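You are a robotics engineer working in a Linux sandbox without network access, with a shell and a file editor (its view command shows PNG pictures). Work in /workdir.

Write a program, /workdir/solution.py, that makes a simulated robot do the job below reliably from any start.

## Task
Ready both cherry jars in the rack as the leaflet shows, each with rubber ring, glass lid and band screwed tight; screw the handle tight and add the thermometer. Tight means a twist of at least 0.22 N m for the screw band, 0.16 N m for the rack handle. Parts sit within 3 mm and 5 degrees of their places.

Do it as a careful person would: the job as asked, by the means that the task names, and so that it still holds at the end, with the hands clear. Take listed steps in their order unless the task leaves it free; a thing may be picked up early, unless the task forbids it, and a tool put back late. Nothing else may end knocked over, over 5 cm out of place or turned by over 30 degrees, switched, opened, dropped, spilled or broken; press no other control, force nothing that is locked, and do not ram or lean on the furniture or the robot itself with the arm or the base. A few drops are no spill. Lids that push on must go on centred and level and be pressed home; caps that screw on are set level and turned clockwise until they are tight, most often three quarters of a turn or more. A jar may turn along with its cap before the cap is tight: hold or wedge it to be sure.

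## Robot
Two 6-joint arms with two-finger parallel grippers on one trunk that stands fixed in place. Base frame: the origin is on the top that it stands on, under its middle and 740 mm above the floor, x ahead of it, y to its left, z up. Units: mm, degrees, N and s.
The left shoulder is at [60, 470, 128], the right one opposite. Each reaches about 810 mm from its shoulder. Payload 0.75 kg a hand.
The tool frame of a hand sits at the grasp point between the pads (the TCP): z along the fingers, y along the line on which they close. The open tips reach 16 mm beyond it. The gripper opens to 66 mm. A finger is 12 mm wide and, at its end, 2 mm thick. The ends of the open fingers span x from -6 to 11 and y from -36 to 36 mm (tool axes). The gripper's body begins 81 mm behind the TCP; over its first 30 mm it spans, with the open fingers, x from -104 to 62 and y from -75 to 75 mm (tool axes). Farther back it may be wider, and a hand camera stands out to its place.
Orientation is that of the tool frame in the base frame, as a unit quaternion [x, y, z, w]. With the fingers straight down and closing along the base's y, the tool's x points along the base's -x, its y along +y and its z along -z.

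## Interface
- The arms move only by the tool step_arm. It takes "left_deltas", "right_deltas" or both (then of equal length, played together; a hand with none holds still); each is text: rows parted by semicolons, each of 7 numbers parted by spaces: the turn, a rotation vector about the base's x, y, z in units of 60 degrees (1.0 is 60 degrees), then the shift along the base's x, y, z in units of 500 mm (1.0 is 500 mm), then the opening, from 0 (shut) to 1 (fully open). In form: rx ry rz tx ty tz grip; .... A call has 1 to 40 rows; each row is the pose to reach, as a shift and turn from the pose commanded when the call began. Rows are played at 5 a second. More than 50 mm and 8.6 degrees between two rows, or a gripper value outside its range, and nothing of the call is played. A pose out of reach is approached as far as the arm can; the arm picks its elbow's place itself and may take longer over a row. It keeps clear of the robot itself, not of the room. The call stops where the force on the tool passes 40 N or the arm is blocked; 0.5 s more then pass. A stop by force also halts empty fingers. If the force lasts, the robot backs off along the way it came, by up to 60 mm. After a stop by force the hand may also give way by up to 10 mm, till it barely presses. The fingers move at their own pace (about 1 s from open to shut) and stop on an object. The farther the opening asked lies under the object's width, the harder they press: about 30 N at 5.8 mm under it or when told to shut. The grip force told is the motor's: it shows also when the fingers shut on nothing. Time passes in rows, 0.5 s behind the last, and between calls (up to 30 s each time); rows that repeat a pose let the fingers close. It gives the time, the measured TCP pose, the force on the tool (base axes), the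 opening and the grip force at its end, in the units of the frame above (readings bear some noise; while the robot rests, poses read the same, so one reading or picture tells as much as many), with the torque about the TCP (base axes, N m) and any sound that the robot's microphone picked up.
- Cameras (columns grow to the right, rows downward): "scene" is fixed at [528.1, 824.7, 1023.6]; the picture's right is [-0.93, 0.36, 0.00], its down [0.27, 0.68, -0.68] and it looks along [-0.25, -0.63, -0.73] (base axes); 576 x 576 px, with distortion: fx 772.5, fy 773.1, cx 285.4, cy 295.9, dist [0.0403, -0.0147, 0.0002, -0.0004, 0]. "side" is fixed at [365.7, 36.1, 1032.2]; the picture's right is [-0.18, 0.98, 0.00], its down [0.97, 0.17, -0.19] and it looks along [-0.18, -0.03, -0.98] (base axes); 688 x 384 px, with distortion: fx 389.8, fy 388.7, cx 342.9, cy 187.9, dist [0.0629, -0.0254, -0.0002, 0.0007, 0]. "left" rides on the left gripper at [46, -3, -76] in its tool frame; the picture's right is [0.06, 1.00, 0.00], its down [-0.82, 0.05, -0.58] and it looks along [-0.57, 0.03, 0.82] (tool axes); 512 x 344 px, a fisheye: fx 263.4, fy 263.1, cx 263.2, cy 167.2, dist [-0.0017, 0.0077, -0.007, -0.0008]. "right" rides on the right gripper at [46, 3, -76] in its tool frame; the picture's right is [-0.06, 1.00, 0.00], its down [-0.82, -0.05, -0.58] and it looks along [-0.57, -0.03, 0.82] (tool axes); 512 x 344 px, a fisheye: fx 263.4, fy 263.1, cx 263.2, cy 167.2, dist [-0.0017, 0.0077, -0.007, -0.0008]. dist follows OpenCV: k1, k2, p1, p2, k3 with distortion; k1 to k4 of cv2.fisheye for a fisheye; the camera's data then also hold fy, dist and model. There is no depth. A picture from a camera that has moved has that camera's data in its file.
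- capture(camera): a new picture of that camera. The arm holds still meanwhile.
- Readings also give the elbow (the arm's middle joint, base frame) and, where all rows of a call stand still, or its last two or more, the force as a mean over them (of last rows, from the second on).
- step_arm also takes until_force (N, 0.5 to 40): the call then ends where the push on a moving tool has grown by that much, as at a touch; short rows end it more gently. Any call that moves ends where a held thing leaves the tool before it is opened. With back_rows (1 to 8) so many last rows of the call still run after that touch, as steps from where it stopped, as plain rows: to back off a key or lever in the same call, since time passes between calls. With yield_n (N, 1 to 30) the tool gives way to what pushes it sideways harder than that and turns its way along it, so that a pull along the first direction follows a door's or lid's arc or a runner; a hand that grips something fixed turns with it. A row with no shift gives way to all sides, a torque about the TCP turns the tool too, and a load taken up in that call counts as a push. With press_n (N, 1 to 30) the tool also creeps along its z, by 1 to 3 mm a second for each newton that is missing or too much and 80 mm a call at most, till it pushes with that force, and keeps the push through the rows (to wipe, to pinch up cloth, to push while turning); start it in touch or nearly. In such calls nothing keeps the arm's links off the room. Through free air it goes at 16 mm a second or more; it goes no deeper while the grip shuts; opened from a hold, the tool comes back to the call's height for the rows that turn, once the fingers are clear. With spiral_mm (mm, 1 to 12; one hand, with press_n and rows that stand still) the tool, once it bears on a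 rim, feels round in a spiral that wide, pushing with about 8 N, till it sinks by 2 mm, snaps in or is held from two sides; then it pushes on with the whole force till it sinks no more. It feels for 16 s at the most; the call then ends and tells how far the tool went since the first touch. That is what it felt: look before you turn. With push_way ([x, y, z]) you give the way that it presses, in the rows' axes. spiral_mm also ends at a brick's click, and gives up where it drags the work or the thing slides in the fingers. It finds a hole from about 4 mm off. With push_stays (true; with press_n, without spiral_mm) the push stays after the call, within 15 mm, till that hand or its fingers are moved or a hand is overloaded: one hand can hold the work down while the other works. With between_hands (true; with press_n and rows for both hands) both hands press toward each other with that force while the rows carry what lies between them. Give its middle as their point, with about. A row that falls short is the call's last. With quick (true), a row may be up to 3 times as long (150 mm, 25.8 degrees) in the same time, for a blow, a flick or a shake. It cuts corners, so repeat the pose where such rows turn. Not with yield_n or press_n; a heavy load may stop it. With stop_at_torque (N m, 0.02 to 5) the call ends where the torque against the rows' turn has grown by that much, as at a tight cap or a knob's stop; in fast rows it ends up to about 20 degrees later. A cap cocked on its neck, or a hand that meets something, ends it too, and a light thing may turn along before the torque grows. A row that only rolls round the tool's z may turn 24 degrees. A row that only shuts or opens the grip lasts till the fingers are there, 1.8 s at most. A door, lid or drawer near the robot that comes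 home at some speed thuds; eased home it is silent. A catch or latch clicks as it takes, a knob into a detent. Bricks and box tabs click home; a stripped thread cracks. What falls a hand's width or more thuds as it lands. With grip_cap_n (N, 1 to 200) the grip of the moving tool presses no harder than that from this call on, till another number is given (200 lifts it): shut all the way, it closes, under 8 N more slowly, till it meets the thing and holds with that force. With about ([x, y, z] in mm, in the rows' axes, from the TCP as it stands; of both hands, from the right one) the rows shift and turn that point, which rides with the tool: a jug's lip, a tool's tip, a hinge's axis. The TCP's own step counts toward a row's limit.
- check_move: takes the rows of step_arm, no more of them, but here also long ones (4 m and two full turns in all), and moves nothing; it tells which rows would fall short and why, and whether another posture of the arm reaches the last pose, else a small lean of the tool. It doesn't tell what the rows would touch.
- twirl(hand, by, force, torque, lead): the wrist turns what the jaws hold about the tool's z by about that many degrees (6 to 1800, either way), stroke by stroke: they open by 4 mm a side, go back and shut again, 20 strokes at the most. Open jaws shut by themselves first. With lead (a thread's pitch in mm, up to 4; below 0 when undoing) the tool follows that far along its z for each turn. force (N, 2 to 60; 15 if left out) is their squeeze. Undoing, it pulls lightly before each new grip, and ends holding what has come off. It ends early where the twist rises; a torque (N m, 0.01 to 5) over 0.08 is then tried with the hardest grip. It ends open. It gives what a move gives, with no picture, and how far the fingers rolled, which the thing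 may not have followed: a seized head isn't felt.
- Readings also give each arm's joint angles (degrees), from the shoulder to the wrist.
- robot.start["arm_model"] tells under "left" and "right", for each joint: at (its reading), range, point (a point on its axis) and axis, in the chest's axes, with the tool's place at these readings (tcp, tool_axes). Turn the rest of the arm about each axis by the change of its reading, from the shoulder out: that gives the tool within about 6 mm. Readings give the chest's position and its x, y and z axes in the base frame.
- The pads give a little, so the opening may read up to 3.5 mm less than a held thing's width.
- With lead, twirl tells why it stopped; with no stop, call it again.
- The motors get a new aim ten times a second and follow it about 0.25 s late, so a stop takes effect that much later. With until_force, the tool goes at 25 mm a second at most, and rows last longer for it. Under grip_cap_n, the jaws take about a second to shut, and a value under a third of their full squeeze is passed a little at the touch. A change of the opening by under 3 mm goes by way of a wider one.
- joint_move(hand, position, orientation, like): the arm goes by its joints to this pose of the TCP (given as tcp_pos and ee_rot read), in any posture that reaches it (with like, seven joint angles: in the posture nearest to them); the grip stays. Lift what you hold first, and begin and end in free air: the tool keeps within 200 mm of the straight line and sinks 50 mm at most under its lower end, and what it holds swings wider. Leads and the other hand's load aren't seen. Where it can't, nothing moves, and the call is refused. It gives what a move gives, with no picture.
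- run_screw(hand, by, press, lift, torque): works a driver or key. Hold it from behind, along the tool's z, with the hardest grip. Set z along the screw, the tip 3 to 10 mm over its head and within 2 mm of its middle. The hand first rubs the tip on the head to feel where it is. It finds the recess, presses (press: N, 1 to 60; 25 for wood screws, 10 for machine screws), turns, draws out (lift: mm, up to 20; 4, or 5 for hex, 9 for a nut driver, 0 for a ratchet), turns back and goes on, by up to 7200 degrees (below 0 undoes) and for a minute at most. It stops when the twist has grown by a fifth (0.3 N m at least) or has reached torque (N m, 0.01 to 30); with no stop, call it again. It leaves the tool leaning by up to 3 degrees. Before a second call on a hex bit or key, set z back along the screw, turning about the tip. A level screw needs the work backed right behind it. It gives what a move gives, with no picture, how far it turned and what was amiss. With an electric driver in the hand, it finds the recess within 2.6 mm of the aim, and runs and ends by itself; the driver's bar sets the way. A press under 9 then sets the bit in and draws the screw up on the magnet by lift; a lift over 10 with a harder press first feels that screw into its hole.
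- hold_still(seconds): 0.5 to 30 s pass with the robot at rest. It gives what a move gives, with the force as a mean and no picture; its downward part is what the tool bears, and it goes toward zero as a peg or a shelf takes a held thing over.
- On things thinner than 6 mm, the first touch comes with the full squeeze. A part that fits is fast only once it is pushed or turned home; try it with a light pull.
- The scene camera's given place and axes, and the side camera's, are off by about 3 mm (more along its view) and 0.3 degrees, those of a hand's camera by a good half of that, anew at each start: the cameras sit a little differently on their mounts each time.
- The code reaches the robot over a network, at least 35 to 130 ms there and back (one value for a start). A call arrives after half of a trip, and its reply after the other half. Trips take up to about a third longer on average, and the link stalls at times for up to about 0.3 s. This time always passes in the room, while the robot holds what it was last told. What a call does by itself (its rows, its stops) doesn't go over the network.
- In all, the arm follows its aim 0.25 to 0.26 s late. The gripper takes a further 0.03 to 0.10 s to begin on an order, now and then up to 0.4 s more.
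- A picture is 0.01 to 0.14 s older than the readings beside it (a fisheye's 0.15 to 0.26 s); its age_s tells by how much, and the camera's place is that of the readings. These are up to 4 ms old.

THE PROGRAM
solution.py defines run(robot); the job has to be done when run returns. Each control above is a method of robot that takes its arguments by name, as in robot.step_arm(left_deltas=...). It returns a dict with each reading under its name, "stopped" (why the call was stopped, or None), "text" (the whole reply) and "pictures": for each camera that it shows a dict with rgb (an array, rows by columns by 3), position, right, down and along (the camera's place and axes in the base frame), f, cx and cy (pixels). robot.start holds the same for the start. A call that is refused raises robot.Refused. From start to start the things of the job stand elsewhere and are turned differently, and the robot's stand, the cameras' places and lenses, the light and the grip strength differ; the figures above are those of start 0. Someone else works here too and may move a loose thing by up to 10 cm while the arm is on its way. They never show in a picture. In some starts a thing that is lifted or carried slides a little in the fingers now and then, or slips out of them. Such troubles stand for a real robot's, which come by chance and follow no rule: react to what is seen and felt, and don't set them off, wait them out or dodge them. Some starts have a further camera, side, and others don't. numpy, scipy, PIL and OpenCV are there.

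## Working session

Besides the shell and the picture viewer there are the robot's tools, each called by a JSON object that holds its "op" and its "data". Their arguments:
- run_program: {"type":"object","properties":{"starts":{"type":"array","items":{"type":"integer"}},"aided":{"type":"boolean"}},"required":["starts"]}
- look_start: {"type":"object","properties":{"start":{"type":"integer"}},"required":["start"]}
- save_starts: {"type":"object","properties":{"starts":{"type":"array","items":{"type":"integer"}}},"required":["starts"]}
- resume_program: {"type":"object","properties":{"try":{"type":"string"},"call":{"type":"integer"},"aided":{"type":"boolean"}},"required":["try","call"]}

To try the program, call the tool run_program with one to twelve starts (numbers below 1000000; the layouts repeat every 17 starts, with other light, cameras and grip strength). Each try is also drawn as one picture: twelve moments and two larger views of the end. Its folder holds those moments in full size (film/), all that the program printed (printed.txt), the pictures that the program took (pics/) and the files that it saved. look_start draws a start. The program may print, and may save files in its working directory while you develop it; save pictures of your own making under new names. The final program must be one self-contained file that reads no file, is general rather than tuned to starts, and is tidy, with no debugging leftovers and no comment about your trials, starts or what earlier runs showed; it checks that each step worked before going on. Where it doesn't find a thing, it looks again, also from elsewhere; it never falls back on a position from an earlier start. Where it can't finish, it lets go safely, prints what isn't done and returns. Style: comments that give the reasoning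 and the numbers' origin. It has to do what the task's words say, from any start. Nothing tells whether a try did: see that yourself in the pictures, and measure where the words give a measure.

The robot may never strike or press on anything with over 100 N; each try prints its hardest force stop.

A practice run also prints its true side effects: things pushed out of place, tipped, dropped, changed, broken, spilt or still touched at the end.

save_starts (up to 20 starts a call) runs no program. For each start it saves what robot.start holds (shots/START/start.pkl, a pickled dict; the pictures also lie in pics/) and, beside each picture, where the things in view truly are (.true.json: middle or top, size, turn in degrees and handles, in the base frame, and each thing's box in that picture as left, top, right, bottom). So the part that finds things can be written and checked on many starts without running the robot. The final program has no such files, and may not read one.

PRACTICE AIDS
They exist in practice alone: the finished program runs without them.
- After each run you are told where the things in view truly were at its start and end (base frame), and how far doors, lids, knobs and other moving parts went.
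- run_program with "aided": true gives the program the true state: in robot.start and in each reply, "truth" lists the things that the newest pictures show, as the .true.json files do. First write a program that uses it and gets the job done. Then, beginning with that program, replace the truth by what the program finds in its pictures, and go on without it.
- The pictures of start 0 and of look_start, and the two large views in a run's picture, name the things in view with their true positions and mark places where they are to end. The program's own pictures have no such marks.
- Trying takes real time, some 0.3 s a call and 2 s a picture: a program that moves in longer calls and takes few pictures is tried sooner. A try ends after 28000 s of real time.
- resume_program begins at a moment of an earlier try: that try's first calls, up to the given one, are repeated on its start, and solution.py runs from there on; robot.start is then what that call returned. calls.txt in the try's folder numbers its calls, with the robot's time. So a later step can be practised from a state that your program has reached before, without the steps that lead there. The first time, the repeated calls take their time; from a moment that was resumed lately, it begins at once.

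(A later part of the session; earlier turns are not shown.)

{"op": "run_program", "data": {"starts": [24,1,20,28,12,33,17,21], "aided": true}}

```text
start 24: the program ran to its end; ended at 1432 s after 989 calls; force stops 0; side effects: none; picture: runs/021_start24/film.png
truly, at the start (base frame, mm): boiler rack middle [152.0, -67.0, 22.0], turned 84.0 degrees; open jar of cherries middle [20.0, -201.0, 53.0], turned 72.0 degrees; rubber ring middle [266.0, -377.0, 18.0], turned 112.0 degrees; glass lid middle [261.0, 91.0, 6.0], turned 100.0 degrees; open jar of cherries middle [128.0, -258.0, 53.0], turned 108.0 degrees; rubber ring middle [236.0, -303.0, 18.0], turned 112.0 degrees; glass lid middle [245.0, 198.0, 6.0], turned 67.0 degrees; bottling thermometer middle [27.0, 258.0, 82.0], turned 109.0 degrees; screw band middle [179.0, 106.0, 14.0], turned 81.0 degrees; screw band middle [140.0, 201.0, 14.0], turned 94.0 degrees; rack handle middle [52.0, 183.0, 88.0], turned 109.0 degrees; ring board middle [251.0, -340.0, 8.0], turned 112.0 degrees; handle holder middle [39.0, 220.0, 20.0], turned 109.0 degrees
truly, at the end (base frame, mm): boiler rack middle [152.0, -69.0, 22.0], turned 84.0 degrees; open jar of cherries middle [146.0, -134.0, 61.0], turned 49.0 degrees; rubber ring middle [158.0, -3.0, 106.0], turned 165.0 degrees; glass lid middle [146.0, -135.0, 114.0], turned 133.0 degrees; open jar of cherries middle [158.0, -3.0, 61.0], turned 117.0 degrees; rubber ring middle [146.0, -135.0, 106.0], turned 143.0 degrees; glass lid middle [158.0, -4.0, 114.0], turned 43.0 degrees; bottling thermometer middle [27.0, 259.0, 82.0], turned 109.0 degrees; screw band middle [146.0, -134.0, 108.0], turned -111.0 degrees; screw band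 middle [158.0, -3.0, 108.0], turned -178.0 degrees; rack handle middle [102.0, 138.0, 12.0], turned -40.0 degrees; handle holder middle [40.0, 221.0, 20.0], turned 109.0 degrees; leaflet middle [-183.0, -170.0, 133.0], turned 98.0 degrees
FAILED handle onto its stud the rack handle has been moved
Traceback (most recent call last):
  File "solution.py", line 1748, in run
    step()
    ~~~~^^
  File "solution.py", line 1737, in <lambda>
    ("handle tight", lambda: self.tighten(self.stud)),
                             ~~~~~~~~~~~~^^^^^^^^^^^
  File "solution.py", line 1704, in tighten
    holder, cup, axes, screwer, stroke = self.plan_hold(place)
                                         ~~~~~~~~~~~~~~^^^^^^^
  File "solution.py", line 1630, in plan_hold
    merit, room, stroke = self.stroke_for(screwer, part, np.vstack([cloud, arm_shell(holder, p, axes, 58)]))
                          ~~~~~~~~~~~~~~~^^^^^^^^^^^^^^^^^^^^^^^^^^^^^^^^^^^^^^^^^^^^^^^^^^^^^^^^^^^^^^^^^^^
  File "solution.py", line 1604, in stroke_for
    poses = [[pose_over(arm, part, axes, height) for height in (-6, 12)] for axes in way]
              ~~~~~~~~~^^^^^^^^^^^^^^^^^^^^^^^^^
  File "solution.py", line 1341, in pose_over
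    return arm.raised(part.at(part.kind.waist) - axes @ part.kind.pinch + last * UP, axes, height - last)
                                                 ~~~~~^~~~~~~~~~~~~~~~~
ValueError: matmul: Input operand 1 does not have enough dimensions (has 0, gufunc core with signature (n?,k),(k,m?)->(n?,m?) requires 1)

start 1: the program ran to its end; ended at 1247 s after 845 calls; force stops 0; side effects: none; picture: runs/021_start1/film.png
truly, at the start (base frame, mm): boiler rack middle [197.0, 2.0, 22.0], turned 59.0 degrees; open jar of cherries middle [56.0, -174.0, 53.0], turned 113.0 degrees; rubber ring middle [266.0, -283.0, 18.0], turned 85.0 degrees; glass lid middle [288.0, 178.0, 6.0], turned 97.0 degrees; open jar of cherries middle [175.0, -289.0, 53.0], turned 65.0 degrees; rubber ring middle [274.0, -203.0, 18.0], turned 85.0 degrees; glass lid middle [330.0, 262.0, 6.0], turned 102.0 degrees; bottling thermometer middle [3.0, 188.0, 82.0], turned 102.0 degrees; screw band middle [179.0, 177.0, 14.0], turned 98.0 degrees; screw band middle [136.0, 285.0, 14.0], turned 128.0 degrees; rack handle middle [20.0, 110.0, 88.0], turned 102.0 degrees; ring board middle [270.0, -243.0, 8.0], turned 85.0 degrees; handle holder middle [12.0, 149.0, 20.0], turned 102.0 degrees
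truly, at the end (base frame, mm): boiler rack middle [197.0, 1.0, 22.0], turned 59.0 degrees; open jar of cherries middle [163.0, -56.0, 61.0], turned 98.0 degrees; rubber ring middle [230.0, 58.0, 106.0], turned 109.0 degrees; glass lid middle [163.0, -56.0, 114.0], turned 84.0 degrees; open jar of cherries middle [230.0, 58.0, 61.0], turned 129.0 degrees; rubber ring middle [163.0, -56.0, 106.0], turned 131.0 degrees; glass lid middle [230.0, 57.0, 114.0], turned 79.0 degrees; bottling thermometer middle [3.0, 188.0, 82.0], turned 102.0 degrees; screw band middle [230.0, 58.0, 108.0], turned 0.0 degrees; screw band middle [163.0, -56.0, 108.0], turned -173.0 degrees; rack handle middle [20.0, 110.0, 88.0], turned 102.0 degrees; handle holder middle [12.0, 149.0, 20.0], turned 102.0 degrees; ring board middle [270.0, -243.0, 8.0], turned 85.0 degrees; leaflet middle [-169.0, 129.0, 133.0], turned 87.0 degrees
FAILED handle onto its stud the rack handle has been moved
Traceback (most recent call last):
  File "solution.py", line 1748, in run
    step()
    ~~~~^^
  File "solution.py", line 1737, in <lambda>
    ("handle tight", lambda: self.tighten(self.stud)),
                             ~~~~~~~~~~~~^^^^^^^^^^^
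  File "solution.py", line 1704, in tighten
    holder, cup, axes, screwer, stroke = self.plan_hold(place)
                                         ~~~~~~~~~~~~~~^^^^^^^
  File "solution.py", line 1630, in plan_hold
    merit, room, stroke = self.stroke_for(screwer, part, np.vstack([cloud, arm_shell(holder, p, axes, 58)]))
                          ~~~~~~~~~~~~~~~^^^^^^^^^^^^^^^^^^^^^^^^^^^^^^^^^^^^^^^^^^^^^^^^^^^^^^^^^^^^^^^^^^^
  File "solution.py", line 1604, in stroke_for
    poses = [[pose_over(arm, part, axes, height) for height in (-6, 12)] for axes in way]
              ~~~~~~~~~^^^^^^^^^^^^^^^^^^^^^^^^^
  File "solution.py", line 1341, in pose_over
    return arm.raised(part.at(part.kind.waist) - axes @ part.kind.pinch + last * UP, axes, height - last)
                                                 ~~~~~^~~~~~~~~~~~~~~~~
ValueError: matmul: Input operand 1 does not have enough dimensions (has 0, gufunc core with signature (n?,k),(k,m?)->(n?,m?) requires 1)

start 20: the program ran to its end; ended at 1686 s after 1093 calls; force stops 0; side effects: none; picture: runs/021_start20/film.png
truly, at the start (base frame, mm): boiler rack middle [184.0, -26.0, 22.0], turned 88.0 degrees; open jar of cherries middle [61.0, -210.0, 53.0], turned 117.0 degrees; rubber ring middle [327.0, -300.0, 18.0], turned 99.0 degrees; glass lid middle [260.0, 167.0, 6.0], turned 97.0 degrees; open jar of cherries middle [148.0, -209.0, 53.0], turned 89.0 degrees; rubber ring middle [314.0, -221.0, 18.0], turned 99.0 degrees; glass lid middle [325.0, 283.0, 6.0], turned 54.0 degrees; bottling thermometer middle [16.0, 203.0, 82.0], turned 117.0 degrees; screw band middle [184.0, 165.0, 14.0], turned 90.0 degrees; screw band middle [195.0, 319.0, 14.0], turned 66.0 degrees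; rack handle middle [52.0, 132.0, 88.0], turned 117.0 degrees; ring board middle [321.0, -261.0, 8.0], turned 99.0 degrees; handle holder middle [34.0, 167.0, 20.0], turned 117.0 degrees
truly, at the end (base frame, mm): boiler rack middle [188.0, -24.0, 22.0], turned 89.0 degrees; open jar of cherries middle [187.0, 41.0, 61.0], turned 147.0 degrees; rubber ring middle [187.0, 41.0, 106.0], turned 167.0 degrees; glass lid middle [187.0, -91.0, 114.0], turned 54.0 degrees; open jar of cherries middle [187.0, -91.0, 61.0], turned 89.0 degrees; rubber ring middle [186.0, -91.0, 106.0], turned 132.0 degrees; glass lid middle [188.0, 41.0, 114.0], turned 16.0 degrees; bottling thermometer middle [231.0, -25.0, 84.0], turned 21.0 degrees; screw band middle [187.0, 41.0, 108.0], turned 25.0 degrees; screw band middle [187.0, -91.0, 108.0], turned -150.0 degrees; rack handle middle [188.0, -24.0, 94.0], turned 139.0 degrees; ring board middle [320.0, -261.0, 8.0], turned 99.0 degrees; handle holder middle [34.0, 167.0, 20.0], turned 117.0 degrees

start 28: the program ran to its end; ended at 1607 s after 1089 calls; force stops 0; side effects: none; picture: runs/021_start28/film.png
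truly, at the start (base frame, mm): boiler rack middle [171.0, 46.0, 22.0], turned 89.0 degrees; open jar of cherries middle [64.0, -140.0, 53.0], turned 60.0 degrees; rubber ring middle [240.0, -212.0, 18.0], turned 80.0 degrees; glass lid middle [303.0, 135.0, 6.0], turned 85.0 degrees; open jar of cherries middle [129.0, -250.0, 53.0], turned 58.0 degrees; rubber ring middle [254.0, -134.0, 18.0], turned 80.0 degrees; glass lid middle [229.0, 235.0, 6.0], turned 84.0 degrees; bottling thermometer middle [43.0, 208.0, 82.0], turned 57.0 degrees; screw band middle [152.0, 229.0, 14.0], turned 89.0 degrees; screw band middle [41.0, 314.0, 14.0], turned 109.0 degrees; rack handle middle [0.0, 141.0, 88.0], turned 57.0 degrees; ring board middle [247.0, -173.0, 8.0], turned 80.0 degrees; handle holder middle [22.0, 175.0, 20.0], turned 57.0 degrees
truly, at the end (base frame, mm): boiler rack middle [170.0, 47.0, 22.0], turned 82.0 degrees; open jar of cherries middle [162.0, -19.0, 61.0], turned 44.0 degrees; rubber ring middle [179.0, 114.0, 106.0], turned 167.0 degrees; glass lid middle [179.0, 113.0, 114.0], turned 72.0 degrees; open jar of cherries middle [179.0, 114.0, 61.0], turned 73.0 degrees; rubber ring middle [162.0, -20.0, 106.0], turned 134.0 degrees; glass lid middle [162.0, -19.0, 114.0], turned 35.0 degrees; bottling thermometer middle [213.0, 41.0, 84.0], turned -27.0 degrees; screw band middle [162.0, -19.0, 108.0], turned 120.0 degrees; screw band middle [179.0, 114.0, 108.0], turned -18.0 degrees; rack handle middle [170.0, 47.0, 94.0], turned 81.0 degrees; ring board middle [247.0, -174.0, 8.0], turned 80.0 degrees; handle holder middle [22.0, 175.0, 20.0], turned 57.0 degrees

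start 12: the program ran to its end; ended at 2195 s after 1511 calls; force stops 0; side effects: none; picture: runs/021_start12/film.png
truly, at the start (base frame, mm): boiler rack middle [165.0, 2.0, 22.0], turned -66.0 degrees; open jar of cherries middle [203.0, 184.0, 53.0], turned -81.0 degrees; rubber ring middle [6.0, 335.0, 18.0], turned -78.0 degrees; glass lid middle [-14.0, -115.0, 6.0], turned -72.0 degrees; open jar of cherries middle [217.0, 296.0, 53.0], turned -83.0 degrees; rubber ring middle [23.0, 257.0, 18.0], turned -78.0 degrees; glass lid middle [19.0, -229.0, 6.0], turned -68.0 degrees; bottling thermometer middle [247.0, -266.0, 82.0], turned -59.0 degrees; screw band middle [102.0, -178.0, 14.0], turned -102.0 degrees; screw band middle [109.0, -302.0, 14.0], turned -83.0 degrees; rack handle middle [206.0, -198.0, 88.0], turned -59.0 degrees; leaflet middle [463.0, 88.0, 133.0], turned -98.0 degrees; handle holder middle [226.0, -232.0, 20.0], turned -59.0 degrees; ring board middle [14.0, 296.0, 8.0], turned -78.0 degrees
truly, at the end (base frame, mm): boiler rack middle [171.0, -4.0, 22.0], turned -63.0 degrees; open jar of cherries middle [140.0, 55.0, 61.0], turned -96.0 degrees; rubber ring middle [6.0, 335.0, 18.0], turned -78.0 degrees; glass lid middle [200.0, -63.0, 113.0], turned 120.0 degrees; open jar of cherries middle [200.0, -63.0, 61.0], turned -170.0 degrees; rubber ring middle [23.0, 257.0, 18.0], turned -78.0 degrees; glass lid middle [140.0, 55.0, 113.0], turned -88.0 degrees; bottling thermometer middle [133.0, -23.0, 84.0], turned -84.0 degrees; screw band middle [200.0, -63.0, 107.0], turned -58.0 degrees; screw band middle [140.0, 55.0, 107.0], turned 175.0 degrees; rack handle middle [171.0, -4.0, 94.0],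 turned -32.0 degrees; handle holder middle [226.0, -232.0, 20.0], turned -59.0 degrees; star anise jar middle [533.0, -535.0, 55.0], turned -102.0 degrees; ring board middle [14.0, 296.0, 8.0], turned -78.0 degrees; pectin jar middle [545.0, -635.0, 55.0], turned -82.0 degrees
FAILED rubber rings onto the jars the fingers do not get down round the rubber ring

start 33: the program ran to its end; ended at 1631 s after 1094 calls; force stops 0; side effects: none; picture: runs/021_start33/film.png
truly, at the start (base frame, mm): boiler rack middle [137.0, 45.0, 22.0], turned 95.0 degrees; open jar of cherries middle [60.0, -127.0, 53.0], turned 111.0 degrees; rubber ring middle [224.0, -284.0, 18.0], turned 109.0 degrees; glass lid middle [293.0, 229.0, 6.0], turned 82.0 degrees; open jar of cherries middle [49.0, -268.0, 53.0], turned 83.0 degrees; rubber ring middle [198.0, -209.0, 18.0], turned 109.0 degrees; glass lid middle [207.0, 337.0, 6.0], turned 92.0 degrees; bottling thermometer middle [-12.0, 260.0, 82.0], turned 96.0 degrees; screw band middle [145.0, 208.0, 14.0], turned 99.0 degrees; screw band middle [83.0, 322.0, 14.0], turned 106.0 degrees; rack handle middle [-3.0, 180.0, 88.0], turned 96.0 degrees; ring board middle [211.0, -246.0, 8.0], turned 109.0 degrees
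truly, at the end (base frame, mm): boiler rack middle [140.0, 44.0, 22.0], turned 96.0 degrees; open jar of cherries middle [133.0, 109.0, 61.0], turned 100.0 degrees; rubber ring middle [133.0, 108.0, 106.0], turned 143.0 degrees; glass lid middle [134.0, 108.0, 114.0], turned 47.0 degrees; open jar of cherries middle [147.0, -20.0, 61.0], turned 49.0 degrees; rubber ring middle [147.0, -20.0, 106.0], turned 139.0 degrees; glass lid middle [147.0, -20.0, 114.0], turned 53.0 degrees; bottling thermometer middle [183.0, 48.0, 84.0], turned 30.0 degrees; screw band middle [133.0, 109.0, 108.0], turned 143.0 degrees; screw band middle [147.0, -20.0, 108.0], turned 179.0 degrees; rack handle middle [140.0, 44.0, 94.0], turned 129.0 degrees; ring board middle [211.0, -247.0, 8.0], turned 109.0 degrees; handle holder middle [-7.0, 220.0, 20.0], turned 96.0 degrees

start 17: the program ran to its end; ended at 1603 s after 1082 calls; force stops 0; side effects: none; picture: runs/021_start17/film.png
truly, at the start (base frame, mm): boiler rack middle [141.0, 35.0, 22.0], turned 78.0 degrees; open jar of cherries middle [-9.0, -143.0, 53.0], turned 71.0 degrees; rubber ring middle [256.0, -261.0, 18.0], turned 76.0 degrees; glass lid middle [289.0, 174.0, 6.0], turned 100.0 degrees; open jar of cherries middle [149.0, -274.0, 53.0], turned 89.0 degrees; rubber ring middle [276.0, -184.0, 18.0], turned 76.0 degrees; glass lid middle [210.0, 298.0, 6.0], turned 101.0 degrees; bottling thermometer middle [18.0, 310.0, 82.0], turned 107.0 degrees; screw band middle [214.0, 210.0, 14.0], turned 86.0 degrees; screw band middle [136.0, 287.0, 14.0], turned 84.0 degrees; rack handle middle [42.0, 233.0, 88.0], turned 107.0 degrees; ring board middle [266.0, -222.0, 8.0], turned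 76.0 degrees; handle holder middle [30.0, 271.0, 20.0], turned 107.0 degrees
truly, at the end (base frame, mm): boiler rack middle [139.0, 42.0, 22.0], turned 76.0 degrees; open jar of cherries middle [124.0, -22.0, 61.0], turned 45.0 degrees; rubber ring middle [154.0, 107.0, 106.0], turned 161.0 degrees; glass lid middle [124.0, -22.0, 114.0], turned 67.0 degrees; open jar of cherries middle [155.0, 107.0, 61.0], turned 102.0 degrees; rubber ring middle [124.0, -22.0, 106.0], turned 138.0 degrees; glass lid middle [154.0, 106.0, 114.0], turned 39.0 degrees; bottling thermometer middle [182.0, 32.0, 84.0], turned 13.0 degrees; screw band middle [155.0, 107.0, 108.0], turned 159.0 degrees; screw band middle [124.0, -22.0, 108.0], turned 171.0 degrees; rack handle middle [139.0, 42.0, 94.0], turned 129.0 degrees; ring board middle [266.0, -223.0, 8.0], turned 76.0 degrees; handle holder middle [30.0, 271.0, 20.0], turned 107.0 degrees

start 21: the program ran to its end; ended at 1567 s after 1052 calls; force stops 0; side effects: none; picture: runs/021_start21/film.png
truly, at the start (base frame, mm): boiler rack middle [213.0, -14.0, 22.0], turned 76.0 degrees; open jar of cherries middle [153.0, -211.0, 53.0], turned 96.0 degrees; rubber ring middle [321.0, -305.0, 18.0], turned 83.0 degrees; glass lid middle [282.0, 187.0, 6.0], turned 73.0 degrees; open jar of cherries middle [35.0, -176.0, 53.0], turned 84.0 degrees; rubber ring middle [331.0, -226.0, 18.0], turned 83.0 degrees; glass lid middle [282.0, 274.0, 6.0], turned 80.0 degrees; bottling thermometer middle [36.0, 211.0, 82.0], turned 70.0 degrees; screw band middle [152.0, 177.0, 14.0], turned 94.0 degrees; screw band middle [153.0, 269.0, 14.0], turned 95.0 degrees; rack handle middle [8.0, 136.0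, 88.0], turned 70.0 degrees; ring board middle [326.0, -265.0, 8.0], turned 83.0 degrees; handle holder middle [22.0, 173.0, 20.0], turned 70.0 degrees
truly, at the end (base frame, mm): boiler rack middle [214.0, -12.0, 22.0], turned 74.0 degrees; open jar of cherries middle [233.0, 52.0, 61.0], turned 147.0 degrees; rubber ring middle [232.0, 52.0, 106.0], turned 82.0 degrees; glass lid middle [233.0, 52.0, 114.0], turned 65.0 degrees; open jar of cherries middle [198.0, -75.0, 61.0], turned 63.0 degrees; rubber ring middle [199.0, -75.0, 106.0], turned 131.0 degrees; glass lid middle [199.0, -76.0, 114.0], turned 45.0 degrees; bottling thermometer middle [256.0, -24.0, 84.0], turned -34.0 degrees; screw band middle [233.0, 52.0, 108.0], turned -40.0 degrees; screw band middle [198.0, -75.0, 108.0], turned -103.0 degrees; rack handle middle [214.0, -12.0, 94.0], turned 104.0 degrees; ring board middle [326.0, -266.0, 8.0], turned 83.0 degrees; handle holder middle [22.0, 173.0, 20.0], turned 70.0 degrees
```

```bash
cd /workdir; grep -H 'TROUBLE\|MISFIT\|seek\|deliberate\|RACK\|TEXT' runs/021*/dev.txt | sed 's/runs.021_start//; s/.dev.txt//' | cut -c1-170
```

```text
1:475 RACK [196.31   1.86] 59.9 moved [0.31 1.53] 0.67 r rack [197, 3, 22] y59.0 t0 | err
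1:612 RACK [196.33   1.73] 60.02 moved [2.2  1.65] 0.12 r rack [197, 3, 22] y59.0 t0 | err
1:782 TROUBLE the rack handle has been moved r rack [197, 1, 22] y59.0 t0 | erries [163, -56, 61] y98.0 t0 | r ring [230, 58, 106] y109.0 t0 | ss lid [163, -56, 114] y84.
1:793 TROUBLE the rack handle has been moved r rack [197, 1, 22] y59.0 t0 | erries [163, -56, 61] y98.0 t0 | r ring [230, 58, 106] y109.0 t0 | ss lid [163, -56, 114] y84.
1:804 TROUBLE the rack handle has been moved r rack [197, 1, 22] y59.0 t0 | erries [163, -56, 61] y98.0 t0 | r ring [230, 58, 106] y109.0 t0 | ss lid [163, -56, 114] y84.
1:818 TROUBLE the rack handle has been moved r rack [197, 1, 22] y59.0 t0 | erries [163, -56, 61] y98.0 t0 | r ring [230, 58, 106] y109.0 t0 | ss lid [163, -56, 114] y84.
1:829 TROUBLE the rack handle has been moved r rack [197, 1, 22] y59.0 t0 | erries [163, -56, 61] y98.0 t0 | r ring [230, 58, 106] y109.0 t0 | ss lid [163, -56, 114] y84.
1:842 TROUBLE the rack handle has been moved r rack [197, 1, 22] y59.0 t0 | erries [163, -56, 61] y98.0 t0 | r ring [230, 58, 106] y109.0 t0 | ss lid [163, -56, 114] y84.
12:208 TEXT None ["left hand out of reach, approached as far as the arm can: row 4 (row 4: the arm would meet the robot's body; short by 13.0 mm and 6.0 degrees)"]
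12:211 TEXT None ["left hand out of reach, approached as far as the arm can: row 2 (row 2: the arm would meet the robot's body; short by 5.0 mm and 2.0 degrees)"]
12:213 TEXT None ["left hand out of reach, approached as far as the arm can: row 3 (row 3: the arm would meet the robot's body; short by 4.0 mm and 0.0 degrees)"]
12:214 TEXT None ["left hand out of reach, approached as far as the arm can: row 3 (row 3: the arm would meet the robot's body; short by 4.0 mm and 0.0 degrees)"]
12:215 TEXT None ["left hand out of reach, approached as far as the arm can: row 3 (row 3: the arm would meet the robot's body; short by 4.0 mm and 0.0 degrees)"]
12:216 TEXT None ["left hand out of reach, approached as far as the arm can: row 3 (row 3: the arm would meet the robot's body; short by 4.0 mm and 0.0 degrees)"]
12:218 TEXT None ["left hand out of reach, approached as far as the arm can: row 3 (row 3: the arm would meet the robot's body; short by 4.0 mm and 0.0 degrees)"]
12:219 TEXT None ["left hand out of reach, approached as far as the arm can: row 3 (row 3: the arm would meet the robot's body; short by 4.0 mm and 0.0 degrees)"]
12:220 TEXT None ["left hand out of reach, approached as far as the arm can: row 3 (row 3: the arm would meet the robot's body; short by 4.0 mm and 0.0 degrees)"]
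12:221 TEXT None ["left hand out of reach, approached as far as the arm can: row 3 (row 3: the arm would meet the robot's body; short by 4.0 mm and 0.0 degrees)"]
12:222 TEXT None ["left hand out of reach, approached as far as the arm can: row 3 (row 3: the arm would meet the robot's body; short by 4.0 mm and 0.0 degrees)"]
12:224 TEXT None ["left hand out of reach, approached as far as the arm can: row 3 (row 3: the arm would meet the robot's body; short by 4.0 mm and 0.0 degrees)"]
12:225 TEXT None ["left hand out of reach, approached as far as the arm can: row 3 (row 3: the arm would meet the robot's body; short by 4.0 mm and 0.0 degrees)"]
12:226 TEXT None ["left hand out of reach, approached as far as the arm can: row 3 (row 3: the arm would meet the robot's body; short by 4.0 mm and 0.0 degrees)"]
12:227 TEXT None ["left hand out of reach, approached as far as the arm can: row 3 (row 3: the arm would meet the robot's body; short by 4.0 mm and 0.0 degrees)"]
12:229 TEXT None ["left hand out of reach, approached as far as the arm can: row 3 (row 3: the arm would meet the robot's body; short by 4.0 mm and 0.0 degrees)"]
12:230 TEXT None ["left hand out of reach, approached as far as the arm can: row 3 (row 3: the arm would meet the robot's body; short by 4.0 mm and 0.0 degrees)"]
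12:231 TEXT None ["left hand out of reach, approached as far as the arm can: row 3 (row 3: the arm would meet the robot's body; short by 4.0 mm and 0.0 degrees)"]
12:232 TEXT None ["left hand out of reach, approached as far as the arm can: row 3 (row 3: the arm would meet the robot's body; short by 4.0 mm and 0.0 degrees)"]
12:233 TEXT None ["left hand out of reach, approached as far as the arm can: row 3 (row 3: the arm would meet the robot's body; short by 4.0 mm and 0.0 degrees)"]
12:234 TEXT None ["left hand out of reach, approached as far as the arm can: row 3 (row 3: the arm would meet the robot's body; short by 4.0 mm and 0.0 degrees)"]
12:235 TEXT None ["left hand out of reach, approached as far as the arm can: row 3 (row 3: the arm would meet the robot's body; short by 4.0 mm and 0.0 degrees)"]
12:236 TEXT None ["left hand out of reach, approached as far as the arm can: row 3 (row 3: the arm would meet the robot's body; short by 4.0 mm and 0.0 degrees)"]
12:237 TEXT None ["left hand out of reach, approached as far as the arm can: row 3 (row 3: the arm would meet the robot's body; short by 4.0 mm and 0.0 degrees)"]
12:238 TEXT None ["left hand out of reach, approached as far as the arm can: row 3 (row 3: the arm would meet the robot's body; short by 4.0 mm and 0.0 degrees)"]
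12:239 TEXT None ["left hand out of reach, approached as far as the arm can: row 3 (row 3: the arm would meet the robot's body; short by 4.0 mm and 0.0 degrees)"]
12:240 TEXT None ["left hand out of reach, approached as far as the arm can: row 3 (row 3: the arm would meet the robot's body; short by 4.0 mm and 0.0 degrees)"]
12:241 TEXT None ["left hand out of reach, approached as far as the arm can: row 3 (row 3: the arm would meet the robot's body; short by 4.0 mm and 0.0 degrees)"]
12:243 TEXT None ["left hand out of reach, approached as far as the arm can: row 3 (row 3: the arm would meet the robot's body; short by 4.0 mm and 0.0 degrees)"]
12:244 TEXT None ["left hand out of reach, approached as far as the arm can: row 3 (row 3: the arm would meet the robot's body; short by 4.0 mm and 0.0 degrees)"]
12:245 TEXT None ["left hand out of reach, approached as far as the arm can: row 3 (row 3: the arm would meet the robot's body; short by 4.0 mm and 0.0 degrees)"]
12:246 TEXT None ["left hand out of reach, approached as far as the arm can: row 3 (row 3: the arm would meet the robot's body; short by 4.0 mm and 0.0 degrees)"]
12:247 TEXT None ["left hand out of reach, approached as far as the arm can: row 3 (row 3: the arm would meet the robot's body; short by 4.0 mm and 0.0 degrees)"]
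12:248 TEXT None ["left hand out of reach, approached as far as the arm can: row 3 (row 3: the arm would meet the robot's body; short by 4.0 mm and 0.0 degrees)"]
12:249 TEXT None ["left hand out of reach, approached as far as the arm can: row 3 (row 3: the arm would meet the robot's body; short by 4.0 mm and 0.0 degrees)"]
12:250 TEXT None ["left hand out of reach, approached as far as the arm can: row 3 (row 3: the arm would meet the robot's body; short by 4.0 mm and 0.0 degrees)"]
12:251 TEXT None ["left hand out of reach, approached as far as the arm can: row 3 (row 3: the arm would meet the robot's body; short by 4.0 mm and 0.0 degrees)"]
12:252 TEXT None ["left hand out of reach, approached as far as the arm can: row 3 (row 3: the arm would meet the robot's body; short by 4.0 mm and 0.0 degrees)"]
12:253 TEXT None ["left hand out of reach, approached as far as the arm can: row 3 (row 3: the arm would meet the robot's body; short by 4.0 mm and 0.0 degrees)"]
12:254 TEXT None ["left hand out of reach, approached as far as the arm can: row 3 (row 3: the arm would meet the robot's body; short by 4.0 mm and 0.0 degrees)"]
12:255 TEXT None ["left hand out of reach, approached as far as the arm can: row 3 (row 3: the arm would meet the robot's body; short by 4.0 mm and 0.0 degrees)"]
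12:256 TEXT None ["left hand out of reach, approached as far as the arm can: row 3 (row 3: the arm would meet the robot's body; short by 4.0 mm and 0.0 degrees)"]
12:257 TEXT None ["left hand out of reach, approached as far as the arm can: row 3 (row 3: the arm would meet the robot's body; short by 4.0 mm and 0.0 degrees)"]
12:258 TEXT None ["left hand out of reach, approached as far as the arm can: row 3 (row 3: the arm would meet the robot's body; short by 4.0 mm and 0.0 degrees)"]
12:260 TEXT None ["left hand out of reach, approached as far as the arm can: row 3 (row 3: the arm would meet the robot's body; short by 4.0 mm and 0.0 degrees)"]
12:261 TEXT None ["left hand out of reach, approached as far as the arm can: row 3 (row 3: the arm would meet the robot's body; short by 4.0 mm and 0.0 degrees)"]
12:261 TROUBLE the fingers do not get down round the rubber ring r rack [165, 1, 22] y-66.0 t0 | erries [139, 61, 61] y-98.0 t0 | ss lid [-14, -115, 6] y-72.0 t0 | erries
12:281 TEXT None ["left hand out of reach, approached as far as the arm can: row 4 (row 4: the arm would meet the robot's body; short by 14.0 mm and 7.0 degrees)"]
12:284 TEXT None ["left hand out of reach, approached as far as the arm can: row 2 (row 2: the arm would meet the robot's body; short by 5.0 mm and 2.0 degrees)"]
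12:286 TEXT None ["left hand out of reach, approached as far as the arm can: row 3 (row 3: the arm would meet the robot's body; short by 4.0 mm and 0.0 degrees)"]
12:287 TEXT None ["left hand out of reach, approached as far as the arm can: row 3 (row 3: the arm would meet the robot's body; short by 4.0 mm and 0.0 degrees)"]
12:289 TEXT None ["left hand out of reach, approached as far as the arm can: row 3 (row 3: the arm would meet the robot's body; short by 4.0 mm and 0.0 degrees)"]
12:290 TEXT None ["left hand out of reach, approached as far as the arm can: row 3 (row 3: the arm would meet the robot's body; short by 4.0 mm and 0.0 degrees)"]
12:291 TEXT None ["left hand out of reach, approached as far as the arm can: row 2 (row 2: the arm would meet the robot's body; short by 3.0 mm and 0.0 degrees)"]
12:292 TEXT None ["left hand out of reach, approached as far as the arm can: row 3 (row 3: the arm would meet the robot's body; short by 4.0 mm and 0.0 degrees)"]
12:293 TEXT None ["left hand out of reach, approached as far as the arm can: row 3 (row 3: the arm would meet the robot's body; short by 4.0 mm and 0.0 degrees)"]
12:294 TEXT None ["left hand out of reach, approached as far as the arm can: row 3 (row 3: the arm would meet the robot's body; short by 4.0 mm and 0.0 degrees)"]
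12:295 TEXT None ["left hand out of reach, approached as far as the arm can: row 3 (row 3: the arm would meet the robot's body; short by 4.0 mm and 0.0 degrees)"]
12:297 TEXT None ["left hand out of reach, approached as far as the arm can: row 3 (row 3: the arm would meet the robot's body; short by 4.0 mm and 0.0 degrees)"]
12:298 TEXT None ["left hand out of reach, approached as far as the arm can: row 3 (row 3: the arm would meet the robot's body; short by 4.0 mm and 0.0 degrees)"]
12:299 TEXT None ["left hand out of reach, approached as far as the arm can: row 3 (row 3: the arm would meet the robot's body; short by 4.0 mm and 0.0 degrees)"]
12:300 TEXT None ["left hand out of reach, approached as far as the arm can: row 3 (row 3: the arm would meet the robot's body; short by 4.0 mm and 0.0 degrees)"]
12:301 TEXT None ["left hand out of reach, approached as far as the arm can: row 3 (row 3: the arm would meet the robot's body; short by 4.0 mm and 0.0 degrees)"]
12:302 TEXT None ["left hand out of reach, approached as far as the arm can: row 3 (row 3: the arm would meet the robot's body; short by 4.0 mm and 0.0 degrees)"]
12:303 TEXT None ["left hand out of reach, approached as far as the arm can: row 3 (row 3: the arm would meet the robot's body; short by 4.0 mm and 0.0 degrees)"]
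12:304 TEXT None ["left hand out of reach, approached as far as the arm can: row 3 (row 3: the arm would meet the robot's body; short by 4.0 mm and 0.0 degrees)"]
12:305 TEXT None ["left hand out of reach, approached as far as the arm can: row 3 (row 3: the arm would meet the robot's body; short by 4.0 mm and 0.0 degrees)"]
12:306 TEXT None ["left hand out of reach, approached as far as the arm can: row 3 (row 3: the arm would meet the robot's body; short by 4.0 mm and 0.0 degrees)"]
12:307 TEXT None ["left hand out of reach, approached as far as the arm can: row 3 (row 3: the arm would meet the robot's body; short by 4.0 mm and 0.0 degrees)"]
12:308 TEXT None ["left hand out of reach, approached as far as the arm can: row 3 (row 3: the arm would meet the robot's body; short by 4.0 mm and 0.0 degrees)"]
12:309 TEXT None ["left hand out of reach, approached as far as the arm can: row 3 (row 3: the arm would meet the robot's body; short by 4.0 mm and 0.0 degrees)"]
12:310 TEXT None ["left hand out of reach, approached as far as the arm can: row 3 (row 3: the arm would meet the robot's body; short by 4.0 mm and 0.0 degrees)"]
12:311 TEXT None ["left hand out of reach, approached as far as the arm can: row 3 (row 3: the arm would meet the robot's body; short by 4.0 mm and 0.0 degrees)"]
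12:312 TEXT None ["left hand out of reach, approached as far as the arm can: row 3 (row 3: the arm would meet the robot's body; short by 4.0 mm and 0.0 degrees)"]
12:313 TEXT None ["left hand out of reach, approached as far as the arm can: row 3 (row 3: the arm would meet the robot's body; short by 4.0 mm and 0.0 degrees)"]
12:314 TEXT None ["left hand out of reach, approached as far as the arm can: row 3 (row 3: the arm would meet the robot's body; short by 4.0 mm and 0.0 degrees)"]
12:315 TEXT None ["left hand out of reach, approached as far as the arm can: row 3 (row 3: the arm would meet the robot's body; short by 4.0 mm and 0.0 degrees)"]
12:316 TEXT None ["left hand out of reach, approached as far as the arm can: row 3 (row 3: the arm would meet the robot's body; short by 4.0 mm and 0.0 degrees)"]
12:318 TEXT None ["left hand out of reach, approached as far as the arm can: row 3 (row 3: the arm would meet the robot's body; short by 4.0 mm and 0.0 degrees)"]
12:319 TEXT None ["left hand out of reach, approached as far as the arm can: row 3 (row 3: the arm would meet the robot's body; short by 4.0 mm and 0.0 degrees)"]
12:320 TEXT None ["left hand out of reach, approached as far as the arm can: row 3 (row 3: the arm would meet the robot's body; short by 4.0 mm and 0.0 degrees)"]
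12:321 TEXT None ["left hand out of reach, approached as far as the arm can: row 2 (row 2: the arm would meet the robot's body; short by 3.0 mm and 0.0 degrees)"]
12:322 TEXT None ["left hand out of reach, approached as far as the arm can: row 3 (row 3: the arm would meet the robot's body; short by 4.0 mm and 0.0 degrees)"]
12:323 TEXT None ["left hand out of reach, approached as far as the arm can: row 3 (row 3: the arm would meet the robot's body; short by 4.0 mm and 0.0 degrees)"]
12:324 TEXT None ["left hand out of reach, approached as far as the arm can: row 3 (row 3: the arm would meet the robot's body; short by 4.0 mm and 0.0 degrees)"]
< truncated lines 95-263 >
... 3: the arm would meet the robot's body; short by 4.0 mm and 0.0 degrees)"]
12:586 TEXT None ["left hand out of reach, approached as far as the arm can: row 3 (row 3: the arm would meet the robot's body; short by 4.0 mm and 0.0 degrees)"]
12:587 TEXT None ["left hand out of reach, approached as far as the arm can: row 3 (row 3: the arm would meet the robot's body; short by 4.0 mm and 0.0 degrees)"]
12:588 TEXT None ["left hand out of reach, approached as far as the arm can: row 3 (row 3: the arm would meet the robot's body; short by 4.0 mm and 0.0 degrees)"]
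12:589 TEXT None ["left hand out of reach, approached as far as the arm can: row 3 (row 3: the arm would meet the robot's body; short by 4.0 mm and 0.0 degrees)"]
12:590 TEXT None ["left hand out of reach, approached as far as the arm can: row 3 (row 3: the arm would meet the robot's body; short by 4.0 mm and 0.0 degrees)"]
12:591 TEXT None ["left hand out of reach, approached as far as the arm can: row 3 (row 3: the arm would meet the robot's body; short by 4.0 mm and 0.0 degrees)"]
12:592 TEXT None ["left hand out of reach, approached as far as the arm can: row 3 (row 3: the arm would meet the robot's body; short by 4.0 mm and 0.0 degrees)"]
12:593 TEXT None ["left hand out of reach, approached as far as the arm can: row 2 (row 2: the arm would meet the robot's body; short by 3.0 mm and 0.0 degrees)"]
12:595 TEXT None ["left hand out of reach, approached as far as the arm can: row 3 (row 3: the arm would meet the robot's body; short by 4.0 mm and 0.0 degrees)"]
12:596 TEXT None ["left hand out of reach, approached as far as the arm can: row 3 (row 3: the arm would meet the robot's body; short by 4.0 mm and 0.0 degrees)"]
12:597 TEXT None ["left hand out of reach, approached as far as the arm can: row 3 (row 3: the arm would meet the robot's body; short by 4.0 mm and 0.0 degrees)"]
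12:598 TEXT None ["left hand out of reach, approached as far as the arm can: row 2 (row 2: the arm would meet the robot's body; short by 3.0 mm and 0.0 degrees)"]
12:599 TEXT None ["left hand out of reach, approached as far as the arm can: row 3 (row 3: the arm would meet the robot's body; short by 4.0 mm and 0.0 degrees)"]
12:600 TEXT None ["left hand out of reach, approached as far as the arm can: row 3 (row 3: the arm would meet the robot's body; short by 4.0 mm and 0.0 degrees)"]
12:601 TEXT None ["left hand out of reach, approached as far as the arm can: row 3 (row 3: the arm would meet the robot's body; short by 4.0 mm and 0.0 degrees)"]
12:602 TEXT None ["left hand out of reach, approached as far as the arm can: row 3 (row 3: the arm would meet the robot's body; short by 4.0 mm and 0.0 degrees)"]
12:603 TEXT None ["left hand out of reach, approached as far as the arm can: row 3 (row 3: the arm would meet the robot's body; short by 4.0 mm and 0.0 degrees)"]
12:604 TEXT None ["left hand out of reach, approached as far as the arm can: row 3 (row 3: the arm would meet the robot's body; short by 4.0 mm and 0.0 degrees)"]
12:606 TEXT None ["left hand out of reach, approached as far as the arm can: row 3 (row 3: the arm would meet the robot's body; short by 4.0 mm and 0.0 degrees)"]
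12:607 TEXT None ["left hand out of reach, approached as far as the arm can: row 3 (row 3: the arm would meet the robot's body; short by 4.0 mm and 0.0 degrees)"]
12:608 TEXT None ["left hand out of reach, approached as far as the arm can: row 3 (row 3: the arm would meet the robot's body; short by 4.0 mm and 0.0 degrees)"]
12:609 TEXT None ["left hand out of reach, approached as far as the arm can: row 3 (row 3: the arm would meet the robot's body; short by 4.0 mm and 0.0 degrees)"]
12:610 TEXT None ["left hand out of reach, approached as far as the arm can: row 3 (row 3: the arm would meet the robot's body; short by 4.0 mm and 0.0 degrees)"]
12:611 TEXT None ["left hand out of reach, approached as far as the arm can: row 3 (row 3: the arm would meet the robot's body; short by 4.0 mm and 0.0 degrees)"]
12:612 TEXT None ["left hand out of reach, approached as far as the arm can: row 3 (row 3: the arm would meet the robot's body; short by 4.0 mm and 0.0 degrees)"]
12:613 TEXT None ["left hand out of reach, approached as far as the arm can: row 3 (row 3: the arm would meet the robot's body; short by 4.0 mm and 0.0 degrees)"]
12:614 TEXT None ["left hand out of reach, approached as far as the arm can: row 3 (row 3: the arm would meet the robot's body; short by 4.0 mm and 0.0 degrees)"]
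12:615 TEXT None ["left hand out of reach, approached as far as the arm can: row 3 (row 3: the arm would meet the robot's body; short by 4.0 mm and 0.0 degrees)"]
12:616 TEXT None ["left hand out of reach, approached as far as the arm can: row 3 (row 3: the arm would meet the robot's body; short by 4.0 mm and 0.0 degrees)"]
12:617 TEXT None ["left hand out of reach, approached as far as the arm can: row 3 (row 3: the arm would meet the robot's body; short by 4.0 mm and 0.0 degrees)"]
12:618 TEXT None ["left hand out of reach, approached as far as the arm can: row 3 (row 3: the arm would meet the robot's body; short by 4.0 mm and 0.0 degrees)"]
12:618 TROUBLE the fingers do not get down round the rubber ring r rack [165, 1, 22] y-66.0 t0 | erries [139, 61, 61] y-98.0 t0 | ss lid [-14, -115, 6] y-72.0 t0 | erries
12:730 RACK not found
12:730 TROUBLE the second cup is not where it was r rack [165, 1, 22] y-66.0 t0 | erries [139, 61, 61] y-98.0 t0 | ss lid [192, -61, 113] y119.0 t0 | erries [192, -60, 61
12:787 RACK [173.8    1.21] -66.23 moved [0.64 0.71] 0.25 r rack [165, 1, 22] y-66.0 t0 | er
12:787 TROUBLE the first cup is not where it was r rack [165, 1, 22] y-66.0 t0 | erries [139, 62, 61] y-98.0 t0 | ss lid [192, -61, 113] y119.0 t0 | erries [192, -60, 61]
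12:801 RACK [173.38   1.4 ] -66.49 moved [-0.42  0.19] -0.26 r rack [165, 1, 22] y-66.0 t0 | er
12:801 TROUBLE the first cup is not where it was r rack [165, 1, 22] y-66.0 t0 | erries [139, 62, 61] y-98.0 t0 | ss lid [192, -61, 113] y119.0 t0 | erries [192, -60, 61]
12:815 RACK [173.81   1.26] -66.29 moved [ 0.43 -0.13] 0.2 r rack [165, 1, 22] y-66.0 t0 | er
12:815 TROUBLE the first cup is not where it was r rack [165, 1, 22] y-66.0 t0 | erries [139, 62, 61] y-98.0 t0 | ss lid [192, -61, 113] y119.0 t0 | erries [192, -60, 61]
12:862 RACK [173.71   0.86] -66.68 moved [0.6  1.07] -0.4 r rack [165, 1, 22] y-66.0 t0 | er
12:1027 RACK [172.86   2.48] -66.25 moved [0.02 0.38] 0.44 r rack [165, 3, 22] y-66.0 t0 | er
12:1255 deliberate [ 3.89 -2.26  0.  ]
12:1277 TEXT stopped in row 2 (right hand): it sank and bears again, or is held from two sides; the commanded pose is now the measured one ['the right tool went since the
12:1277 seek the right arm was stopped: stopped in row 2 (right hand): it sank and bears again, or is held from two sides; the commanded pose is now the measured one
12:1294 RACK [172.82  -2.66] -66.18 moved [-1.22 -2.71] 0.06 r rack [166, -3, 22] y-65.0 t0 | e
12:1488 deliberate [0.42 4.48 0.  ]
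12:1502 TEXT stopped in row 2 (right hand): it sank and bears again, or is held from two sides; the commanded pose is now the measured one ['the right tool went since the
12:1502 seek the right arm was stopped: stopped in row 2 (right hand): it sank and bears again, or is held from two sides; the commanded pose is now the measured one
17:317 TROUBLE the glass lid has been moved r rack [141, 35, 22] y78.0 t0 | erries [128, -30, 61] y48.0 t0 | r ring [155, 101, 106] y162.0 t0 | ss lid [289, 174, 6] y100.
17:502 RACK [147.57  31.02] 76.69 moved [ 0.23 -1.  ] 0.27 r rack [141, 35, 22] y78.0 t0 | er
17:637 RACK [147.35  31.66] 77.17 moved [ 0.55 -1.52] 0.49 r rack [141, 35, 22] y78.0 t0 | er
17:785 deliberate [-1.08 -4.37  0.  ]
17:805 TEXT None ['the left tool went since the first touch: [6.0, -2.2, -2.8]']
17:845 RACK [147.19  39.23] 76.52 moved [0.06 4.78] -0.66 r rack [140, 43, 22] y78.0 t0 | er
20:450 RACK [185.16 -27.45] 87.26 moved [ 0.34 -0.43] 0.04 r rack [184, -26, 22] y88.0 t0 | e
20:643 RACK [184.79 -27.96] 87.66 moved [-0.01  2.1 ] 0.39 r rack [183, -26, 22] y88.0 t0 | e
20:788 deliberate [-4.17 -1.69  0.  ]
20:802 TEXT stopped in row 2 (left hand): it sank and bears again, or is held from two sides; the commanded pose is now the measured one ['the left tool went since the fi
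20:802 seek the left arm was stopped: stopped in row 2 (left hand): it sank and bears again, or is held from two sides; the commanded pose is now the measured one
20:816 RACK [185.21 -27.99] 87.27 moved [0.14 0.03] -0.39 r rack [184, -25, 22] y88.0 t0 | e
21:403 TROUBLE the screw band has been moved r rack [213, -14, 22] y76.0 t0 | erries [229, 51, 61] y148.0 t0 | r ring [229, 51, 106] y83.0 t0 | ss lid [229, 50, 114] y67.
21:459 RACK [209.65 -14.16] 75.72 moved [ 0.44 -1.09] 0.11 r rack [213, -14, 22] y76.0 t0 | e
21:591 RACK [211.49 -15.6 ] 75.73 moved [ 1.79 -1.67] 0.01 r rack [212, -15, 22] y76.0 t0 | e
21:743 TROUBLE the rack handle has been moved r rack [213, -13, 22] y76.0 t0 | erries [229, 49, 61] y148.0 t0 | r ring [229, 49, 106] y83.0 t0 | ss lid [230, 49, 114] y66
21:763 deliberate [-3.37 -2.98  0.  ]
21:787 TEXT stopped in row 2 (left hand): it sank and bears again, or is held from two sides; the commanded pose is now the measured one ['the left tool went since the fi
21:787 seek the left arm was stopped: stopped in row 2 (left hand): it sank and bears again, or is held from two sides; the commanded pose is now the measured one
21:803 RACK [212.01 -11.43] 76.16 moved [1.79 1.53] 0.43 r rack [212, -12, 22] y76.0 t0 | e
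21:1017 deliberate [-4.5  -0.11  0.  ]
24:444 RACK not found
24:571 RACK [154.54 -65.51] 84.67 moved [0.62 1.2 ] 0.4 r rack [152, -67, 22] y84.0 t0 | e
24:775 deliberate [-2.91  3.44  0.  ]
24:796 TEXT None ['the left tool went since the first touch: [-2.1, -4.9, -2.8]']
24:805 TROUBLE the rack handle has swung in the fingers r rack [152, -69, 22] y84.0 t0 | erries [146, -134, 61] y49.0 t0 | r ring [158, -3, 106] y165.0 t0 | ss lid [146, 
24:922 TROUBLE the rack handle has been moved r rack [152, -69, 22] y84.0 t0 | erries [146, -134, 61] y49.0 t0 | r ring [158, -3, 106] y165.0 t0 | ss lid [146, -135, 114]
24:934 TROUBLE the rack handle has been moved r rack [152, -69, 22] y84.0 t0 | erries [146, -134, 61] y49.0 t0 | r ring [158, -3, 106] y165.0 t0 | ss lid [146, -135, 114]
24:945 TROUBLE the rack handle has been moved r rack [152, -69, 22] y84.0 t0 | erries [146, -134, 61] y49.0 t0 | r ring [158, -3, 106] y165.0 t0 | ss lid [146, -135, 114]
24:959 TROUBLE the rack handle has been moved r rack [152, -69, 22] y84.0 t0 | erries [146, -134, 61] y49.0 t0 | r ring [158, -3, 106] y165.0 t0 | ss lid [146, -135, 114]
24:986 TROUBLE the rack handle has been moved r rack [152, -69, 22] y84.0 t0 | erries [146, -134, 61] y49.0 t0 | r ring [158, -3, 106] y165.0 t0 | ss lid [146, -135, 114]
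28:426 TEXT None ["left hand out of reach, approached as far as the arm can: row 3 (row 3: the arm would meet the robot's body; short by 4.0 mm and 0.0 degrees)"]
28:427 TEXT None ["left hand out of reach, approached as far as the arm can: row 3 (row 3: the arm would meet the robot's body; short by 3.0 mm and 0.0 degrees)"]
28:428 TEXT None ["left hand out of reach, approached as far as the arm can: row 3 (row 3: the arm would meet the robot's body; short by 3.0 mm and 0.0 degrees)"]
28:431 TEXT None ["left hand out of reach, approached as far as the arm can: row 3 (row 3: the arm would meet the robot's body; short by 3.0 mm and 0.0 degrees)"]
28:433 TEXT None ["left hand out of reach, approached as far as the arm can: row 3 (row 3: the arm would meet the robot's body; short by 3.0 mm and 0.0 degrees)"]
28:435 TEXT None ["left hand out of reach, approached as far as the arm can: row 3 (row 3: the arm would meet the robot's body; short by 3.0 mm and 0.0 degrees)"]
28:437 TEXT None ["left hand out of reach, approached as far as the arm can: row 3 (row 3: the arm would meet the robot's body; short by 4.0 mm and 0.0 degrees)"]
28:440 TEXT None ["left hand out of reach, approached as far as the arm can: row 3 (row 3: the arm would meet the robot's body; short by 3.0 mm and 0.0 degrees)"]
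28:441 TEXT None ["left hand out of reach, approached as far as the arm can: row 3 (row 3: the arm would meet the robot's body; short by 3.0 mm and 0.0 degrees)"]
28:442 TEXT None ["left hand out of reach, approached as far as the arm can: row 3 (row 3: the arm would meet the robot's body; short by 3.0 mm and 0.0 degrees)"]
28:444 TEXT None ["left hand out of reach, approached as far as the arm can: row 3 (row 3: the arm would meet the robot's body; short by 3.0 mm and 0.0 degrees)"]
28:445 TEXT None ["left hand out of reach, approached as far as the arm can: row 3 (row 3: the arm would meet the robot's body; short by 3.0 mm and 0.0 degrees)"]
28:447 TEXT None ["left hand out of reach, approached as far as the arm can: row 3 (row 3: the arm would meet the robot's body; short by 3.0 mm and 0.0 degrees)"]
28:451 TEXT None ["left hand out of reach, approached as far as the arm can: row 3 (row 3: the arm would meet the robot's body; short by 3.0 mm and 0.0 degrees)"]
28:452 TEXT None ["left hand out of reach, approached as far as the arm can: row 3 (row 3: the arm would meet the robot's body; short by 3.0 mm and 0.0 degrees)"]
28:454 TEXT None ["left hand out of reach, approached as far as the arm can: row 3 (row 3: the arm would meet the robot's body; short by 3.0 mm and 0.0 degrees)"]
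28:455 TEXT None ["left hand out of reach, approached as far as the arm can: row 3 (row 3: the arm would meet the robot's body; short by 3.0 mm and 0.0 degrees)"]
28:460 TEXT None ["left hand out of reach, approached as far as the arm can: row 3 (row 3: the arm would meet the robot's body; short by 3.0 mm and 0.0 degrees)"]
28:466 TROUBLE the fingers do not get down round the screw band r rack [171, 46, 22] y89.0 t0 | erries [170, -21, 61] y49.0 t0 | r ring [171, 111, 106] y162.0 t0 | ss lid
28:486 TEXT None ["left hand out of reach, approached as far as the arm can: row 3 (row 3: the arm would meet the robot's body; short by 3.0 mm and 0.0 degrees)"]
28:487 TROUBLE the fingers do not get down round the screw band r rack [171, 46, 22] y89.0 t0 | erries [170, -21, 61] y49.0 t0 | r ring [171, 111, 106] y162.0 t0 | ss lid
28:549 RACK not found
28:677 RACK [165.36  46.89] 89.61 moved [2.13 1.13] 0.56 r rack [170, 46, 22] y89.0 t0 | er
28:849 RACK [164.37  49.09] 89.02 moved [-0.78  1.07] -0.59 r rack [170, 48, 22] y89.0 t0 | er
33:164 TROUBLE the jar has been moved r rack [137, 45, 22] y95.0 t0 | erries [131, 111, 61] y102.0 t0 | handle [-3, 180, 88] y96.0 t0
33:492 RACK [143.08  44.05] 94.88 moved [0.24 1.13] -0.07 r rack [137, 45, 22] y95.0 t0 | er
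33:654 RACK [142.55  43.82] 95.01 moved [-0.36  2.1 ] 0.13 r rack [137, 44, 22] y95.0 t0 | er
33:845 RACK [143.72  45.23] 95.3 moved [ 1.15 -0.36] 0.29 r rack [137, 46, 22] y96.0 t0 | er
```

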